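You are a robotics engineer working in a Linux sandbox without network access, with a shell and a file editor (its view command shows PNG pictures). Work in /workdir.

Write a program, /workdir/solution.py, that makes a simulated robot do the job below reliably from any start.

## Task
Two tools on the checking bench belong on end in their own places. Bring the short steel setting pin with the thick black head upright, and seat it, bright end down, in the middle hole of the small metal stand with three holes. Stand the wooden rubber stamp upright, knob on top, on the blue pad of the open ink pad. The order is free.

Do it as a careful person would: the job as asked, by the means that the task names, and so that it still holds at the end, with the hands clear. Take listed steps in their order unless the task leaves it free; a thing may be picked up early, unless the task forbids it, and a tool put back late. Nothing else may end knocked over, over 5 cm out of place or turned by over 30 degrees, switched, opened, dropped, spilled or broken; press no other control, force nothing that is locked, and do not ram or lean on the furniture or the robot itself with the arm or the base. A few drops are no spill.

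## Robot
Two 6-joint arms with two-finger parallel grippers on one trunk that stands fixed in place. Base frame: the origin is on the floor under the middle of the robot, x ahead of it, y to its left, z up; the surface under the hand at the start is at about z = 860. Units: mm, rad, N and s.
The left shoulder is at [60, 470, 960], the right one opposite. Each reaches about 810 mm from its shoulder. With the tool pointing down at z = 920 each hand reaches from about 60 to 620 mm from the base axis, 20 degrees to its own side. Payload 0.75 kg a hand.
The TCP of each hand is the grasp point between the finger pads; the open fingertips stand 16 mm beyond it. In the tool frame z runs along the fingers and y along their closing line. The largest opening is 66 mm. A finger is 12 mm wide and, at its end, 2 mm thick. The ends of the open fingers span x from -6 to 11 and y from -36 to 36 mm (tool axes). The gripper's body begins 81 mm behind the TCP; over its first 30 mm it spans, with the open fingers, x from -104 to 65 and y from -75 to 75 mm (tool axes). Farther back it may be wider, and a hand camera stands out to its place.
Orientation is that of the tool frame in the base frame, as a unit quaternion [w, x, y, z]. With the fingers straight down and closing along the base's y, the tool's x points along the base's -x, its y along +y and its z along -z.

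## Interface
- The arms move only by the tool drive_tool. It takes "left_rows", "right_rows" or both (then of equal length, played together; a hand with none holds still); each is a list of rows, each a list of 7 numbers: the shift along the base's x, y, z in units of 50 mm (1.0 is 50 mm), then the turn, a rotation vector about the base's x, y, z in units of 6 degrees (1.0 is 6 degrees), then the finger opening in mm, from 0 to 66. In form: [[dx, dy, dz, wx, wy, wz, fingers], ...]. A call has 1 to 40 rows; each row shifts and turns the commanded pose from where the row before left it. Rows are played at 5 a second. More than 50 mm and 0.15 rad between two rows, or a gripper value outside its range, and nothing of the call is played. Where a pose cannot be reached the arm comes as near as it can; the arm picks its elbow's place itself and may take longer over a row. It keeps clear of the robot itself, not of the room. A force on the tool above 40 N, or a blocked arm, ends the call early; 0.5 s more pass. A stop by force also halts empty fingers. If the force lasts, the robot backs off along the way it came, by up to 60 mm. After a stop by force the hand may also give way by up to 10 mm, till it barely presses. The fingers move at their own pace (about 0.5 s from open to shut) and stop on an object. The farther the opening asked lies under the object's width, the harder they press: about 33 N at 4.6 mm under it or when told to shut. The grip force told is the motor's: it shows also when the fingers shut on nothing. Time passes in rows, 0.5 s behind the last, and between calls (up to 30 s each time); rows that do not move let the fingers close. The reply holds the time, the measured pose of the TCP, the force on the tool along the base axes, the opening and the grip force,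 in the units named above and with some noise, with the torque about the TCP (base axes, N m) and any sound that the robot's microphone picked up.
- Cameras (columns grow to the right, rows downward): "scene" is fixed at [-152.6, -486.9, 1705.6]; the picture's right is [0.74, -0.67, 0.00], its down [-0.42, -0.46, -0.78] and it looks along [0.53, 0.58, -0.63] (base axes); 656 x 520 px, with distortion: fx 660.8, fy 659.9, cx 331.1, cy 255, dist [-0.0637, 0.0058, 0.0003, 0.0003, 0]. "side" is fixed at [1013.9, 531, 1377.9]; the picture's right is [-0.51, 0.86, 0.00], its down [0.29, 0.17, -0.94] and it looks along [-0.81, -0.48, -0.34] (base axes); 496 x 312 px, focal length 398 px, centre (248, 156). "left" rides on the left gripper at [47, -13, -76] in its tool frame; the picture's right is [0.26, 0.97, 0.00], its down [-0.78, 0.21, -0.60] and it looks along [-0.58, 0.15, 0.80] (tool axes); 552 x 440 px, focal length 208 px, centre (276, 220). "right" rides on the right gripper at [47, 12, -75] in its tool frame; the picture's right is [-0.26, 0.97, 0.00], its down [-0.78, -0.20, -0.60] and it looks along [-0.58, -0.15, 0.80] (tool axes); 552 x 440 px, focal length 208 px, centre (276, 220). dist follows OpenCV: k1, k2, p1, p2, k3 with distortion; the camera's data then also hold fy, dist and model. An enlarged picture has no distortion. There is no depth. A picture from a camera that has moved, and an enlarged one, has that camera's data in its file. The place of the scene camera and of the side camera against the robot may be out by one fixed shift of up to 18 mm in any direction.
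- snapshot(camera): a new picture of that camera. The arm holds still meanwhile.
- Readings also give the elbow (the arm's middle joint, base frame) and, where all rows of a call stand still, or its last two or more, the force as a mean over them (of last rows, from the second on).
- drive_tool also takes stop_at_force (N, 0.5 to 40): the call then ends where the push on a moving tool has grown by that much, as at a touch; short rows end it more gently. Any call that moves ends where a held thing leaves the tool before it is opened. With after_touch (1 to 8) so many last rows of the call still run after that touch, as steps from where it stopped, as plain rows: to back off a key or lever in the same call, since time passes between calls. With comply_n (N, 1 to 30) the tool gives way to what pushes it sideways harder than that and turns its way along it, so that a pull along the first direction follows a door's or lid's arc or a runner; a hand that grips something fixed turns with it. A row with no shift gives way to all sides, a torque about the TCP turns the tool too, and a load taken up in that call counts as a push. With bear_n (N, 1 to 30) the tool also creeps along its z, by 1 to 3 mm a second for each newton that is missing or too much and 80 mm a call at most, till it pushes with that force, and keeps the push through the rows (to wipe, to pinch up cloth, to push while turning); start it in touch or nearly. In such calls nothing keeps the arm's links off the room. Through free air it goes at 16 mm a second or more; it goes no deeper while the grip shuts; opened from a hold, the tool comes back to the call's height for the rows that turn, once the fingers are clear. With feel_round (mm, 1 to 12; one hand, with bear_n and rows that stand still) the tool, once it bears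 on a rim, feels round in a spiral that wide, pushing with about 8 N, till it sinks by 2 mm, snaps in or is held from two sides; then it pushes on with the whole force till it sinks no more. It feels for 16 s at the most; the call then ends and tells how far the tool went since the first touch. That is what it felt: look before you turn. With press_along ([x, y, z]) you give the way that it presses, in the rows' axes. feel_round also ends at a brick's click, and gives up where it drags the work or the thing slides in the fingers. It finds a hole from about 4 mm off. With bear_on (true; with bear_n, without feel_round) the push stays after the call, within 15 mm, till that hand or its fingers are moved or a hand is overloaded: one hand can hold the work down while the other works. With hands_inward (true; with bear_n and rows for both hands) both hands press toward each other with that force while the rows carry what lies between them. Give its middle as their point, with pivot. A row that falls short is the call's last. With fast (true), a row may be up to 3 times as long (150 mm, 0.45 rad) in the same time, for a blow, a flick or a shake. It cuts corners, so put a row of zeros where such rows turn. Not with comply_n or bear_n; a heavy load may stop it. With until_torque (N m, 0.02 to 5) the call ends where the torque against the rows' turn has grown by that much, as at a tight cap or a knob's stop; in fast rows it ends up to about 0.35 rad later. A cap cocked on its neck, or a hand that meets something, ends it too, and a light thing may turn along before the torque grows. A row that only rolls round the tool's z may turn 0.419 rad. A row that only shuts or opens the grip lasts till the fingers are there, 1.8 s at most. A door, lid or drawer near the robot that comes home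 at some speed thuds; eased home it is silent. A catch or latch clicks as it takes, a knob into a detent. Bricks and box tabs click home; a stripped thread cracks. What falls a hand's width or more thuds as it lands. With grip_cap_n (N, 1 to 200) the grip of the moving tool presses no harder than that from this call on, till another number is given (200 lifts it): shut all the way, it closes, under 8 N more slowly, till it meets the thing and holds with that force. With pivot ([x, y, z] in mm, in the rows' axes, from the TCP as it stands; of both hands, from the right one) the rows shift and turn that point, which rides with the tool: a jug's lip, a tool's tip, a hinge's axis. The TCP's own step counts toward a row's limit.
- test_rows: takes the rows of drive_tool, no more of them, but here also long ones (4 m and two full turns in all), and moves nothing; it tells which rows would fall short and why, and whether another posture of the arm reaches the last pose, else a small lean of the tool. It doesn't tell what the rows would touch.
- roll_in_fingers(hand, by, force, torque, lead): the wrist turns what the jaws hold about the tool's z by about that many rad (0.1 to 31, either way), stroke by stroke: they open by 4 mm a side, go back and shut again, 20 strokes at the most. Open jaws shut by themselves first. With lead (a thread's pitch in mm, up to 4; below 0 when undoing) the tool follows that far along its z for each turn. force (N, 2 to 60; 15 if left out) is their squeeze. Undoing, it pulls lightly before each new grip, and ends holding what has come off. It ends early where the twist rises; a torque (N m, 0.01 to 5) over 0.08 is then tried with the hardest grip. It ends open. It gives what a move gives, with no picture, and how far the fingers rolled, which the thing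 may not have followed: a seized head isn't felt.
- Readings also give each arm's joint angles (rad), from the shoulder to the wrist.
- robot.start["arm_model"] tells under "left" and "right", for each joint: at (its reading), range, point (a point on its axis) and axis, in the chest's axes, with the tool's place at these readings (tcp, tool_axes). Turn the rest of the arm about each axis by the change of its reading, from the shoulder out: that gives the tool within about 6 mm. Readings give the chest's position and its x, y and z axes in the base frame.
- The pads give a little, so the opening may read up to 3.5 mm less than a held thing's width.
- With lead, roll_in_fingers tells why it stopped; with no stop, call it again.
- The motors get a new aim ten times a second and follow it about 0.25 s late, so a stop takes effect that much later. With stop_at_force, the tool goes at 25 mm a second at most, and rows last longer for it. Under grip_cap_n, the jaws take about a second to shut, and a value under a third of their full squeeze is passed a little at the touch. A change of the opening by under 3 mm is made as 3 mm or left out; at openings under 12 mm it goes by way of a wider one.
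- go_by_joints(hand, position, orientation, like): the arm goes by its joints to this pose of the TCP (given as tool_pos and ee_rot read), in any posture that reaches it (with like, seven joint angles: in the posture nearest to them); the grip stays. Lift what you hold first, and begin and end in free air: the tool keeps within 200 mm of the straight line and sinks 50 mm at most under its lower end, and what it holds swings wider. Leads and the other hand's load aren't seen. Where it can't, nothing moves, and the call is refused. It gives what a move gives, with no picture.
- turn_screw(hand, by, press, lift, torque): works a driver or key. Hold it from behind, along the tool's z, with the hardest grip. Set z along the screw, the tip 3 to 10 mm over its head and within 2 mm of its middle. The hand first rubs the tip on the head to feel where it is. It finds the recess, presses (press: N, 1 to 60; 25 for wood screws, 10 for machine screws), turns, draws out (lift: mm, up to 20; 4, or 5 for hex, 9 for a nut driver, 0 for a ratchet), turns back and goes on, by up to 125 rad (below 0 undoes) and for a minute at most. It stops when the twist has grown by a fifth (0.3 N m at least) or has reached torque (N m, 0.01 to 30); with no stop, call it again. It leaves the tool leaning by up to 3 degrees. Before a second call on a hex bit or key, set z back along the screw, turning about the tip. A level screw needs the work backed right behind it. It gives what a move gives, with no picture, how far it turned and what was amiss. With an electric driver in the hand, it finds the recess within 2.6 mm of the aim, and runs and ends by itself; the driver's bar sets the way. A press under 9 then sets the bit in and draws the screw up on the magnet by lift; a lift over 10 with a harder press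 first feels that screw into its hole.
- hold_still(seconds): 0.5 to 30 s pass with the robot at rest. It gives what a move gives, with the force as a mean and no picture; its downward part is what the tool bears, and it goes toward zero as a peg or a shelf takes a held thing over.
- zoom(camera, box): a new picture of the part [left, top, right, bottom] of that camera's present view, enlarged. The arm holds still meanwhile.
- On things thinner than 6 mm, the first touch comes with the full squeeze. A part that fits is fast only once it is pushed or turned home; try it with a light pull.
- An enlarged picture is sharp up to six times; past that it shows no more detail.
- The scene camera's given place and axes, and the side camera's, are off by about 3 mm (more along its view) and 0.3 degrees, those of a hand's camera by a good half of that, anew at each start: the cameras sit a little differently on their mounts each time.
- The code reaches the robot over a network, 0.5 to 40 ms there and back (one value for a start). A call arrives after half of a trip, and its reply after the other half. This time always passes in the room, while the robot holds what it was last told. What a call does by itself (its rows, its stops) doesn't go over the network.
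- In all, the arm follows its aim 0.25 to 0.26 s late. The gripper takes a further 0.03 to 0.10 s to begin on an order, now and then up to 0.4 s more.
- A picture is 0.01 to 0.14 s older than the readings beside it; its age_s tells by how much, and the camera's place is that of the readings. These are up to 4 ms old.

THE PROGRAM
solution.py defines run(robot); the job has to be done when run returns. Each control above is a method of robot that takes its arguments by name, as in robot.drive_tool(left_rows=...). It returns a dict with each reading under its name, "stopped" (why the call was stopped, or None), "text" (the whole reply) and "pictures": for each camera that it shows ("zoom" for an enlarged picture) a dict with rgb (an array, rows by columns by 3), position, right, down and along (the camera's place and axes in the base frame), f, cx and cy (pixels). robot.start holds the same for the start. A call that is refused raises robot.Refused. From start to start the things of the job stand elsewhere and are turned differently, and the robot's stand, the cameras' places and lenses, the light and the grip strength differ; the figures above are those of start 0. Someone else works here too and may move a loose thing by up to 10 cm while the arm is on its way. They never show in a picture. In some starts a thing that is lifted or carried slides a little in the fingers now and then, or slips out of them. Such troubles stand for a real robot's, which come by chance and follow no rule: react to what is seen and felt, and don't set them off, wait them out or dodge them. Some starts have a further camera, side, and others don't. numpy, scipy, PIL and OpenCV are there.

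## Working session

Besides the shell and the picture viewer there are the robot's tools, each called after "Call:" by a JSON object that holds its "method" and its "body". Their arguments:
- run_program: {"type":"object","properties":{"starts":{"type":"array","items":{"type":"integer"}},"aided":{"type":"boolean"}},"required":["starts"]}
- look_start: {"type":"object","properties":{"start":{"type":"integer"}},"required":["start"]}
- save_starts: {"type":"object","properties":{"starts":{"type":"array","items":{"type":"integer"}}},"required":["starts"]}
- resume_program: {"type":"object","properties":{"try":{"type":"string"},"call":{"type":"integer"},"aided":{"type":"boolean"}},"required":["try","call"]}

Start 0 reads:
t: 0.0
left_tool_pos: [300.1, 470.2, 1157.8]
left_ee_rot: [-0.004, 0.001, 1.0, -0.001]
left_force: [-0.9, 0.3, -0.4]
left_ft_torque: [0.05, 0.02, 0.04]
left_finger_gap: 65.9
left_finger_force: 0.0
left_joint angles: [-0.002, -0.337, 0.0, 1.585, 0.002, 1.901, -0.003]
left_elbow: [17.0, 469.9, 1263.1]
right_tool_pos: [300.5, -470.0, 1158.5]
right_ee_rot: [-0.004, -0.002, 1.0, 0.001]
right_force: [0.3, -0.2, -0.5]
right_ft_torque: [0.03, -0.01, 0.01]
right_finger_gap: 65.9
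right_finger_force: 0.0
right_joint angles: [0.0, -0.337, 0.0, 1.583, 0.002, 1.901, -0.005]
right_elbow: [16.9, -470.1, 1262.9]
chest position: [0.1, 0.0, 960.0]
chest axes: [[1.0, 0.0, 0.0], [0.0, 1.0, 0.0], [0.0, 0.0, 1.0]]
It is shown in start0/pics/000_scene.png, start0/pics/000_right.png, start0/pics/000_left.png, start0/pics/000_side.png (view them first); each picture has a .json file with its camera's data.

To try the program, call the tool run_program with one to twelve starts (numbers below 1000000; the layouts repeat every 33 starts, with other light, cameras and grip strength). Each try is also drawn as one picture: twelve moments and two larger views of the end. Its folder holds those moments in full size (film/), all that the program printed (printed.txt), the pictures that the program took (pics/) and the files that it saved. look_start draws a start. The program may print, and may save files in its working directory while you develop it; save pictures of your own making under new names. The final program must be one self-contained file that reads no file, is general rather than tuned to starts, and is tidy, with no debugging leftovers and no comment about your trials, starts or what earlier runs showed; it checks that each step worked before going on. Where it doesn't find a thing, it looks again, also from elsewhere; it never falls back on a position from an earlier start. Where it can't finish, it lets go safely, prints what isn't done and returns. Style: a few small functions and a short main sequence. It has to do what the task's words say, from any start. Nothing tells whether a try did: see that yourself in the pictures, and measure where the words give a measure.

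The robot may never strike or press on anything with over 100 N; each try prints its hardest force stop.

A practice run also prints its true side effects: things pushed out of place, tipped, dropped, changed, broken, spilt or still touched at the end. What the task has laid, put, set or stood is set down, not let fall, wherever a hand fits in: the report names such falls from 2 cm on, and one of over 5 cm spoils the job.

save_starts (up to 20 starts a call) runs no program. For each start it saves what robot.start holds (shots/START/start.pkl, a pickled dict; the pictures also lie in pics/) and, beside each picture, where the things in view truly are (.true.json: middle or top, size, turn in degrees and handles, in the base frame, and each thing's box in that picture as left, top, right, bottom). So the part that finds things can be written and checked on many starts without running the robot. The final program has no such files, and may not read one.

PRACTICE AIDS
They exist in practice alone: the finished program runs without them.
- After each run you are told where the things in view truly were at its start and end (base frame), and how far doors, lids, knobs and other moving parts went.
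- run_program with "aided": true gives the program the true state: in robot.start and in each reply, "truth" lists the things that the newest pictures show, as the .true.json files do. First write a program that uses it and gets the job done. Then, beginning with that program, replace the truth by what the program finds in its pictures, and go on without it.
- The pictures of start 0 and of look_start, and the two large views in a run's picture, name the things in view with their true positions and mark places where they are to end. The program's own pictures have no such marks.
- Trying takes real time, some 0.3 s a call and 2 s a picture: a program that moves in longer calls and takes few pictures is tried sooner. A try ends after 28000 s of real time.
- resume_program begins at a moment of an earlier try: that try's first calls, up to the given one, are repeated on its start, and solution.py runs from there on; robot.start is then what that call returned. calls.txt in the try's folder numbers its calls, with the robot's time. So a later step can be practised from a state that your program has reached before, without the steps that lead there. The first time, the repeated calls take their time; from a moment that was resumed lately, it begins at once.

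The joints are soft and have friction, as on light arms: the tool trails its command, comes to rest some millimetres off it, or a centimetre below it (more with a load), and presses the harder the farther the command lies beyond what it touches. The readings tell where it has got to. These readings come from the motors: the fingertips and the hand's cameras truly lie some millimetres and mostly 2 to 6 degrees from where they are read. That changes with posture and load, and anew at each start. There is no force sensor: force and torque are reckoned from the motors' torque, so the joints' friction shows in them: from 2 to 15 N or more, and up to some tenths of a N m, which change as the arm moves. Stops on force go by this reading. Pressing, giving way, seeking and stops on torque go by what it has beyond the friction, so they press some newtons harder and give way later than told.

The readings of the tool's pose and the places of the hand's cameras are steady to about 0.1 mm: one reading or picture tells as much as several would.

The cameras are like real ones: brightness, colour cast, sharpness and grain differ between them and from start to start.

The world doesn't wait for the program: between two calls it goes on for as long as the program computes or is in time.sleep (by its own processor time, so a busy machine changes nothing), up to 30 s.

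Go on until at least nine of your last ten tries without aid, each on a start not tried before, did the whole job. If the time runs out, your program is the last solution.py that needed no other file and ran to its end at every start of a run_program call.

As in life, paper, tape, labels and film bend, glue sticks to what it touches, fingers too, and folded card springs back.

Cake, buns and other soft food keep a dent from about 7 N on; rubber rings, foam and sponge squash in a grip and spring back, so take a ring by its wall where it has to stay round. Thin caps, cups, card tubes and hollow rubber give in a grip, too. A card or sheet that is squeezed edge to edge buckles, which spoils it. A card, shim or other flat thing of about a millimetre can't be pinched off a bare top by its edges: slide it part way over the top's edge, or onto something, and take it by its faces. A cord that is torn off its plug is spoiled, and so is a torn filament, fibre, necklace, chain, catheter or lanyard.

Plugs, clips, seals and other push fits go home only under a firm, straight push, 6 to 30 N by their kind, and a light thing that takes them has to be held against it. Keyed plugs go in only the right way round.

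```bash
cd /workdir; ls -laR . | head -50; cat start0/pics/*.json; nproc; free -g; python3 -c "import cv2, numpy, scipy; print(cv2.__version__, numpy.__version__, scipy.__version__)"
```

```text
.:
total 16
drwxr-xr-x  4 agent agent 4096 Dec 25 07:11 .
drwxr-xr-x 22 root  root  4096 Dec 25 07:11 ..
drwxr-xr-x  2 agent agent 4096 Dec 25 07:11 pics
drwxr-xr-x  3 agent agent 4096 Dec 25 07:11 start0

./pics:
total 8
drwxr-xr-x 2 agent agent 4096 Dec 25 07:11 .
drwxr-xr-x 4 agent agent 4096 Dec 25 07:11 ..

./start0:
total 12
drwxr-xr-x 3 agent agent 4096 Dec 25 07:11 .
drwxr-xr-x 4 agent agent 4096 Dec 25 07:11 ..
drwxr-xr-x 2 agent agent 4096 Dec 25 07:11 pics

./start0/pics:
total 1304
drwxr-xr-x 2 agent agent   4096 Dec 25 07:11 .
drwxr-xr-x 3 agent agent   4096 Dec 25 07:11 ..
-rw-r--r-- 1 agent agent    195 Jan  1  1970 000_left.json
-rw-r--r-- 1 agent agent 320464 Jan  1  1970 000_left.png
-rw-r--r-- 1 agent agent    197 Jan  1  1970 000_right.json
-rw-r--r-- 1 agent agent 299775 Jan  1  1970 000_right.png
-rw-r--r-- 1 agent agent    276 Jan  1  1970 000_scene.json
-rw-r--r-- 1 agent agent 464279 Jan  1  1970 000_scene.png
-rw-r--r-- 1 agent agent    195 Jan  1  1970 000_side.json
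-rw-r--r-- 1 agent agent 216530 Jan  1  1970 000_side.png
{"position": [253.5, 457.9, 1233.9], "right": [-0.2551, 0.9669, 0.0007], "down": [0.7805, 0.2055, 0.5905], "along": [0.5708, 0.1511, -0.8071], "f": 207.9, "cx": 276.0, "cy": 220.0, "age_s": 0.09}{"position": [253.6, -457.4, 1235.0], "right": [0.2518, 0.9678, -0.0007], "down": [0.7807, -0.2026, 0.5912], "along": [0.572, -0.1495, -0.8065], "f": 207.9, "cx": 276.0, "cy": 220.0, "age_s": 0.08}{"position": [-152.6, -486.9, 1705.6], "right": [0.7391, -0.6736, 0.0], "down": [-0.4213, -0.4622, -0.7803], "along": [0.5256, 0.5767, -0.6254], "f": 660.8, "cx": 331.1, "cy": 255.0, "fy": 659.9, "dist": [-0.0637, 0.0058, 0.0003, 0.0003, 0], "model": "radial", "age_s": 0.099}{"position": [1013.9, 531.0, 1377.9], "right": [-0.5054, 0.8629, 0.0], "down": [0.2943, 0.1724, -0.94], "along": [-0.8111, -0.4751, -0.3411], "f": 397.5, "cx": 248.0, "cy": 156.0, "age_s": 0.089}2
               total        used        free      shared  buff/cache   available
Mem:               3           0           3           0           0           3
Swap:              0           0           0
4.12.0 2.3.5 1.16.1
```

View /workdir/start0/pics/000_scene.png

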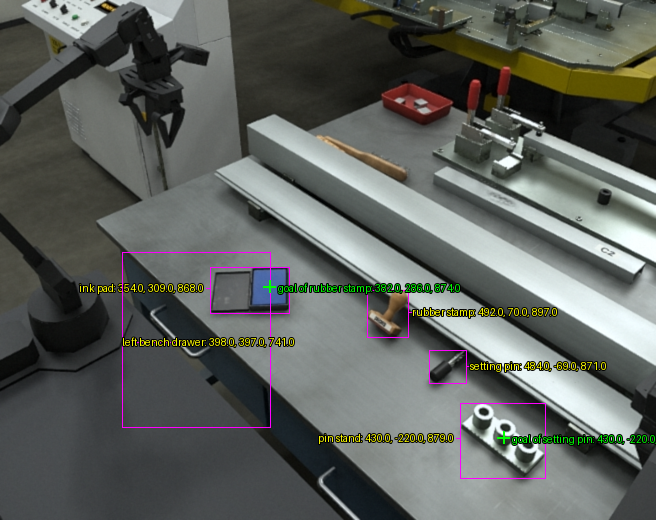

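View /workdir/start0/pics/000_right.png

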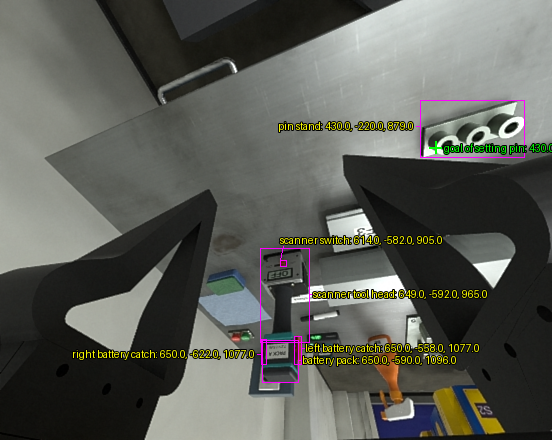

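View /workdir/start0/pics/000_left.png

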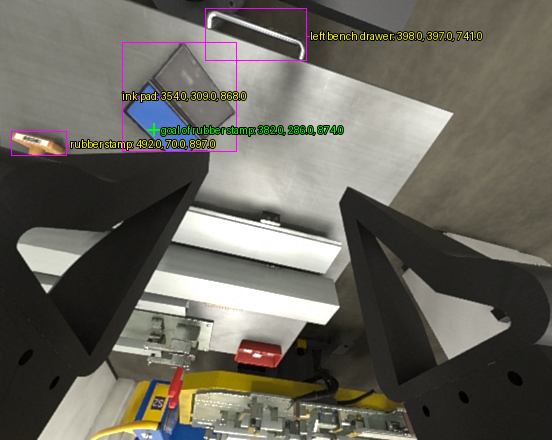

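View /workdir/start0/pics/000_side.png

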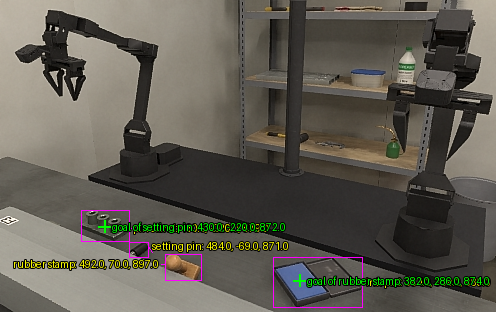

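Call:
{"method": "save_starts", "body": {"starts": [0,1,2,3,4,5,6,7,8,9,10,11,12,13,14,15,16,17,18,19]}}

```text
shots/0: start.pkl, pics/000_scene.true.json, pics/000_right.true.json, pics/000_left.true.json, pics/000_side.true.json
start 1: the simulator could not run this start; take another
shots/2: start.pkl, pics/000_scene.true.json, pics/000_right.true.json, pics/000_left.true.json, pics/000_side.true.json
shots/3: start.pkl, pics/000_scene.true.json, pics/000_right.true.json, pics/000_left.true.json, pics/000_side.true.json
shots/4: start.pkl, pics/000_scene.true.json, pics/000_right.true.json, pics/000_left.true.json, pics/000_side.true.json
start 5: the simulator could not run this start; take another
shots/6: start.pkl, pics/000_scene.true.json, pics/000_right.true.json, pics/000_left.true.json, pics/000_side.true.json
start 7: the simulator could not run this start; take another
shots/8: start.pkl, pics/000_scene.true.json, pics/000_right.true.json, pics/000_left.true.json, pics/000_side.true.json
shots/9: start.pkl, pics/000_scene.true.json, pics/000_right.true.json, pics/000_left.true.json, pics/000_side.true.json
shots/10: start.pkl, pics/000_scene.true.json, pics/000_right.true.json, pics/000_left.true.json, pics/000_side.true.json
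shots/11: start.pkl, pics/000_scene.true.json, pics/000_right.true.json, pics/000_left.true.json, pics/000_side.true.json
shots/12: start.pkl, pics/000_scene.true.json, pics/000_right.true.json, pics/000_left.true.json, pics/000_side.true.json
shots/13: start.pkl, pics/000_scene.true.json, pics/000_right.true.json, pics/000_left.true.json, pics/000_side.true.json
shots/14: start.pkl, pics/000_scene.true.json, pics/000_right.true.json, pics/000_left.true.json, pics/000_side.true.json
shots/15: start.pkl, pics/000_scene.true.json, pics/000_right.true.json, pics/000_left.true.json, pics/000_side.true.json
shots/16: start.pkl, pics/000_scene.true.json, pics/000_right.true.json, pics/000_left.true.json, pics/000_side.true.json
shots/17: start.pkl, pics/000_scene.true.json, pics/000_right.true.json, pics/000_left.true.json, pics/000_side.true.json
shots/18: start.pkl, pics/000_scene.true.json, pics/000_right.true.json, pics/000_left.true.json, pics/000_side.true.json
shots/19: start.pkl, pics/000_scene.true.json, pics/000_right.true.json, pics/000_left.true.json, pics/000_side.true.json
```

Call:
{"method": "save_starts", "body": {"starts": [20,21,22,23,24,25,26,27,28,29,30,31,32,34,38,40]}}

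```text
shots/20: start.pkl, pics/000_scene.true.json, pics/000_right.true.json, pics/000_left.true.json, pics/000_side.true.json
start 21: the simulator could not run this start; take another
shots/22: start.pkl, pics/000_scene.true.json, pics/000_right.true.json, pics/000_left.true.json, pics/000_side.true.json
shots/23: start.pkl, pics/000_scene.true.json, pics/000_right.true.json, pics/000_left.true.json, pics/000_side.true.json
start 24: the simulator could not run this start; take another
shots/25: start.pkl, pics/000_scene.true.json, pics/000_right.true.json, pics/000_left.true.json, pics/000_side.true.json
shots/26: start.pkl, pics/000_scene.true.json, pics/000_right.true.json, pics/000_left.true.json, pics/000_side.true.json
shots/27: start.pkl, pics/000_scene.true.json, pics/000_right.true.json, pics/000_left.true.json, pics/000_side.true.json
shots/28: start.pkl, pics/000_scene.true.json, pics/000_right.true.json, pics/000_left.true.json, pics/000_side.true.json
shots/29: start.pkl, pics/000_scene.true.json, pics/000_right.true.json, pics/000_left.true.json, pics/000_side.true.json
shots/30: start.pkl, pics/000_scene.true.json, pics/000_right.true.json, pics/000_left.true.json, pics/000_side.true.json
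start 31: the simulator could not run this start; take another
shots/32: start.pkl, pics/000_scene.true.json, pics/000_right.true.json, pics/000_left.true.json, pics/000_side.true.json
start 34: the simulator could not run this start; take another
start 38: the simulator could not run this start; take another
start 40: the simulator could not run this start; take another
```

```bash
cd /workdir; ls shots/0 shots/0/pics; cat shots/0/pics/000_scene.true.json; echo; cat shots/0/pics/000_right.true.json; python3 -c "
import pickle
d=pickle.load(open('shots/0/start.pkl','rb'))
for k,v in d.items():
    if k=='pictures':
        for c,p in v.items(): print(c,{a:(b if a!='rgb' else b.shape) for a,b in p.items()})
    else: print(k,':',v)
"
```

```text
shots/0:
pics
start.pkl

shots/0/pics:
000_left.json
000_left.png
000_left.true.json
000_right.json
000_right.png
000_right.true.json
000_scene.json
000_scene.png
000_scene.true.json
000_side.json
000_side.png
000_side.true.json
{"time_s": 0.0, "things": [{"name": "setting pin", "centre": [484.0, -69.0, 871.0], "size": [22.0, 22.0, 81.0], "yaw": -89.0, "tilt": 90, "foot_top_z": [858.0, 884.0], "box": [429, 350, 466, 383]}, {"name": "middle pin stand hole", "top": [430.0, -220.0, 872.0], "size": [15.0, 15.0], "yaw": -90.0}, {"name": "rubber stamp", "centre": [492.0, 70.0, 897.0], "size": [62.0, 32.0, 78.0], "yaw": -90.0, "tilt": 43, "foot_top_z": [858.0, 937.0], "handles": [[507.0, 70.0, 913.0]], "box": [367, 290, 408, 337]}, {"name": "ink pad", "top": [382.0, 286.0, 874.0], "size": [96.0, 58.0], "yaw": 51.0}, {"name": "ink pad", "centre": [354.0, 309.0, 868.0], "size": [110.0, 144.0, 16.0], "yaw": 51.0, "tilt": 0, "foot_top_z": [860.0, 876.0], "box": [210, 267, 289, 313]}, {"name": "left battery catch", "centre": [650.0, -558.0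, 1077.0], "handles": [[650.0, -557.0, 1093.0]], "moves": "turns", "axis": [-1.0, 0.0, 0.0], "pivot": [650.0, -563.0, 1064.0], "now": 0.0, "shut_open": [0.0, 50.0]}, {"name": "battery pack", "centre": [650.0, -590.0, 1096.0], "size": [60.0, 42.0, 52.0], "yaw": -90.0, "tilt": 0, "foot_top_z": [1070.0, 1122.0]}, {"name": "right battery catch", "centre": [650.0, -622.0, 1077.0], "handles": [[650.0, -623.0, 1093.0]], "moves": "turns", "axis": [1.0, 0.0, 0.0], "pivot": [650.0, -616.0, 1064.0], "now": 0.0, "shut_open": [0.0, 50.0]}, {"name": "pin stand", "centre": [430.0, -220.0, 879.0], "size": [120.0, 50.0, 38.0], "yaw": -90.0, "tilt": 0, "foot_top_z": [860.0, 898.0], "box": [460, 403, 545, 478]}, {"name": "scanner switch", "centre": [614.0, -582.0, 905.0], "handles": [[613.0, -582.0, 905.0]], "moves": "slides", "axis": [0.0, -1.0, 0.0], "now": 0.0, "shut_open": [0.0, 16.0]}, {"name": "scanner tool head", "centre": [649.0, -592.0, 965.0], "size": [112.0, 64.0, 210.0], "yaw": -90.0, "tilt": 0, "foot_top_z": [860.0, 1070.0]}, {"name": "left bench drawer", "centre": [398.0, 397.0, 741.0], "handles": [[216.0, 397.0, 770.0]], "moves": "slides", "axis": [-1.0, 0.0, 0.0], "now": 0.0, "shut_open": [0.0, 360.0], "box": [122, 252, 270, 427]}]}
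{"time_s": 0.0, "things": [{"name": "setting pin", "centre": [484.0, -69.0, 871.0], "size": [22.0, 22.0, 81.0], "yaw": -89.0, "tilt": 90, "foot_top_z": [858.0, 884.0]}, {"name": "middle pin stand hole", "top": [430.0, -220.0, 872.0], "size": [15.0, 15.0], "yaw": -90.0}, {"name": "rubber stamp", "centre": [492.0, 70.0, 897.0], "size": [62.0, 32.0, 78.0], "yaw": -90.0, "tilt": 43, "foot_top_z": [858.0, 937.0], "handles": [[507.0, 70.0, 913.0]]}, {"name": "ink pad", "top": [382.0, 286.0, 874.0], "size": [96.0, 58.0], "yaw": 51.0}, {"name": "ink pad", "centre": [354.0, 309.0, 868.0], "size": [110.0, 144.0, 16.0], "yaw": 51.0, "tilt": 0, "foot_top_z": [860.0, 876.0]}, {"name": "left battery catch", "centre": [650.0, -558.0, 1077.0], "handles": [[650.0, -557.0, 1093.0]], "moves": "turns", "axis": [-1.0, 0.0, 0.0], "pivot": [650.0, -563.0, 1064.0], "now": 0.0, "shut_open": [0.0, 50.0], "box": [294, 336, 301, 364]}, {"name": "battery pack", "centre": [650.0, -590.0, 1096.0], "size": [60.0, 42.0, 52.0], "yaw": -90.0, "tilt": 0, "foot_top_z": [1070.0, 1122.0], "box": [262, 340, 298, 382]}, {"name": "right battery catch", "centre": [650.0, -622.0, 1077.0], "handles": [[650.0, -623.0, 1093.0]], "moves": "turns", "axis": [1.0, 0.0, 0.0], "pivot": [650.0, -616.0, 1064.0], "now": 0.0, "shut_open": [0.0, 50.0], "box": [261, 339, 266, 364]}, {"name": "pin stand", "centre": [430.0, -220.0, 879.0], "size": [120.0, 50.0, 38.0], "yaw": -90.0, "tilt": 0, "foot_top_z": [860.0, 898.0], "box": [420, 100, 524, 157]}, {"name": "scanner switch", "centre": [614.0, -582.0, 905.0], "handles": [[613.0, -582.0, 905.0]], "moves": "slides", "axis": [0.0, -1.0, 0.0], "now": 0.0, "shut_open": [0.0, 16.0], "box": [280, 260, 286, 266]}, {"name": "scanner tool head", "centre": [649.0, -592.0, 965.0], "size": [112.0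, 64.0, 210.0], "yaw": -90.0, "tilt": 0, "foot_top_z": [860.0, 1070.0], "box": [260, 248, 309, 342]}, {"name": "left bench drawer", "centre": [398.0, 397.0, 741.0], "handles": [[216.0, 397.0, 770.0]], "moves": "slides", "axis": [-1.0, 0.0, 0.0], "now": 0.0, "shut_open": [0.0, 360.0]}]}stopped : None
text : t: 0.0
left_tool_pos: [300.1, 470.2, 1157.8]
left_ee_rot: [-0.004, 0.001, 1.0, -0.001]
left_force: [-0.9, 0.3, -0.4]
left_ft_torque: [0.05, 0.02, 0.04]
left_finger_gap: 65.9
left_finger_force: 0.0
left_joint angles: [-0.002, -0.337, 0.0, 1.585, 0.002, 1.901, -0.003]
left_elbow: [17.0, 469.9, 1263.1]
right_tool_pos: [300.5, -470.0, 1158.5]
right_ee_rot: [-0.004, -0.002, 1.0, 0.001]
right_force: [0.3, -0.2, -0.5]
right_ft_torque: [0.03, -0.01, 0.01]
right_finger_gap: 65.9
right_finger_force: 0.0
right_joint angles: [0.0, -0.337, 0.0, 1.583, 0.002, 1.901, -0.005]
right_elbow: [16.9, -470.1, 1262.9]
chest position: [0.1, 0.0, 960.0]
chest axes: [[1.0, 0.0, 0.0], [0.0, 1.0, 0.0], [0.0, 0.0, 1.0]]
t : 0.0
left_tool_pos : [300.1, 470.2, 1157.8]
left_ee_rot : [-0.004, 0.001, 1.0, -0.001]
left_force : [-0.9, 0.3, -0.4]
left_ft_torque : [0.05, 0.02, 0.04]
left_finger_gap : 65.9
left_finger_force : 0.0
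left_joint angles : [-0.002, -0.337, 0.0, 1.585, 0.002, 1.901, -0.003]
left_elbow : [17.0, 469.9, 1263.1]
right_tool_pos : [300.5, -470.0, 1158.5]
right_ee_rot : [-0.004, -0.002, 1.0, 0.001]
right_force : [0.3, -0.2, -0.5]
right_ft_torque : [0.03, -0.01, 0.01]
right_finger_gap : 65.9
right_finger_force : 0.0
right_joint angles : [0.0, -0.337, 0.0, 1.583, 0.002, 1.901, -0.005]
right_elbow : [16.9, -470.1, 1262.9]
chest position : [0.1, 0.0, 960.0]
chest axes : [[1.0, 0.0, 0.0], [0.0, 1.0, 0.0], [0.0, 0.0, 1.0]]
scene {'position': array([-152.6, -486.9, 1705.6]), 'right': array([ 0.7391, -0.6736,  0.    ]), 'down': array([-0.4213, -0.4622, -0.7803]), 'along': array([ 0.5256,  0.5767, -0.6254]), 'f': 660.8, 'cx': 331.1, 'cy': 255.0, 'fy': 659.9, 'dist': array([-0.0637,  0.0058,  0.0003,  0.0003,  0.    ]), 'model': 'radial', 'age_s': 0.099, 'rgb': (520, 656, 3)}
right {'position': array([ 253.6, -457.4, 1235. ]), 'right': array([ 2.518e-01,  9.678e-01, -7.000e-04]), 'down': array([ 0.7807, -0.2026,  0.5912]), 'along': array([ 0.572 , -0.1495, -0.8065]), 'f': 207.9, 'cx': 276.0, 'cy': 220.0, 'age_s': 0.08, 'rgb': (440, 552, 3)}
left {'position': array([ 253.5,  457.9, 1233.9]), 'right': array([-2.551e-01,  9.669e-01,  7.000e-04]), 'down': array([0.7805, 0.2055, 0.5905]), 'along': array([ 0.5708,  0.1511, -0.8071]), 'f': 207.9, 'cx': 276.0, 'cy': 220.0, 'age_s': 0.09, 'rgb': (440, 552, 3)}
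side {'position': array([1013.9,  531. , 1377.9]), 'right': array([-0.5054,  0.8629,  0.    ]), 'down': array([ 0.2943,  0.1724, -0.94  ]), 'along': array([-0.8111, -0.4751, -0.3411]), 'f': 397.5, 'cx': 248.0, 'cy': 156.0, 'age_s': 0.089, 'rgb': (312, 496, 3)}
arm_model : {'left': {'at': [-0.00209, -0.33632, 0.0, 1.58546, 0.00122, 1.90101, -0.00384], 'range': [[-3.05433, 3.05433], [-1.81514, 1.22173], [0.0, 0.0], [0.03491, 3.10669], [-3.05433, 3.05433], [-1.8326, 2.19911], [-3.05433, 3.05433]], 'point': [[60.0, 470.0, -48.0], [60.0, 470.0, 0.0], [60.0, 470.0, 0.0], [17.2, 469.9, 302.8], [206.9, 470.3, 366.1], [301.8, 470.5, 397.7], [300.9, 470.4, 292.9]], 'axis': [[0.0, 0.0, -1.0], [-0.0021, 1.0, 0.0], [0.0, 0.0, 0.0], [-0.0021, 1.0, 0.0], [-0.9487, -0.002, -0.3161], [-0.0017, 1.0, -0.0011], [0.0085, 0.0011, 1.0]], 'slides': [False, False, False, False, False, False, False], 'tcp': [300.2, 470.3, 197.9], 'tool_axes': [[-1.0, 0.0013, 0.0077], [0.0013, 1.0, -0.0011], [-0.0077, -0.0011, -1.0]]}, 'right': {'at': [-0.0007, -0.33615, 0.0, 1.58389, 0.00122, 1.90154, -0.00471], 'range': [[-3.05433, 3.05433], [-1.81514, 1.22173], [0.0, 0.0], [0.03491, 3.10669], [-3.05433, 3.05433], [-1.8326, 2.19911], [-3.05433, 3.05433]], 'point': [[60.0, -470.0, -48.1], [60.0, -470.0, 0.0], [60.0, -470.0, 0.0], [17.3, -470.0, 302.9], [206.9, -470.1, 366.4], [301.7, -470.2, 398.1], [300.9, -470.0, 293.4]], 'axis': [[0.0, 0.0, 1.0], [0.0007, 1.0, 0.0], [0.0, 0.0, 0.0], [0.0007, 1.0, 0.0], [0.9482, -0.0007, 0.3175], [0.0003, 1.0, 0.0012], [-0.0076, 0.0012, -1.0]], 'slides': [False, False, False, False, False, False, False], 'tcp': [300.3, -469.9, 198.4], 'tool_axes': [[-1.0, -0.0036, 0.0068], [-0.0036, 1.0, 0.0012], [-0.0068, 0.0012, -1.0]]}}
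```

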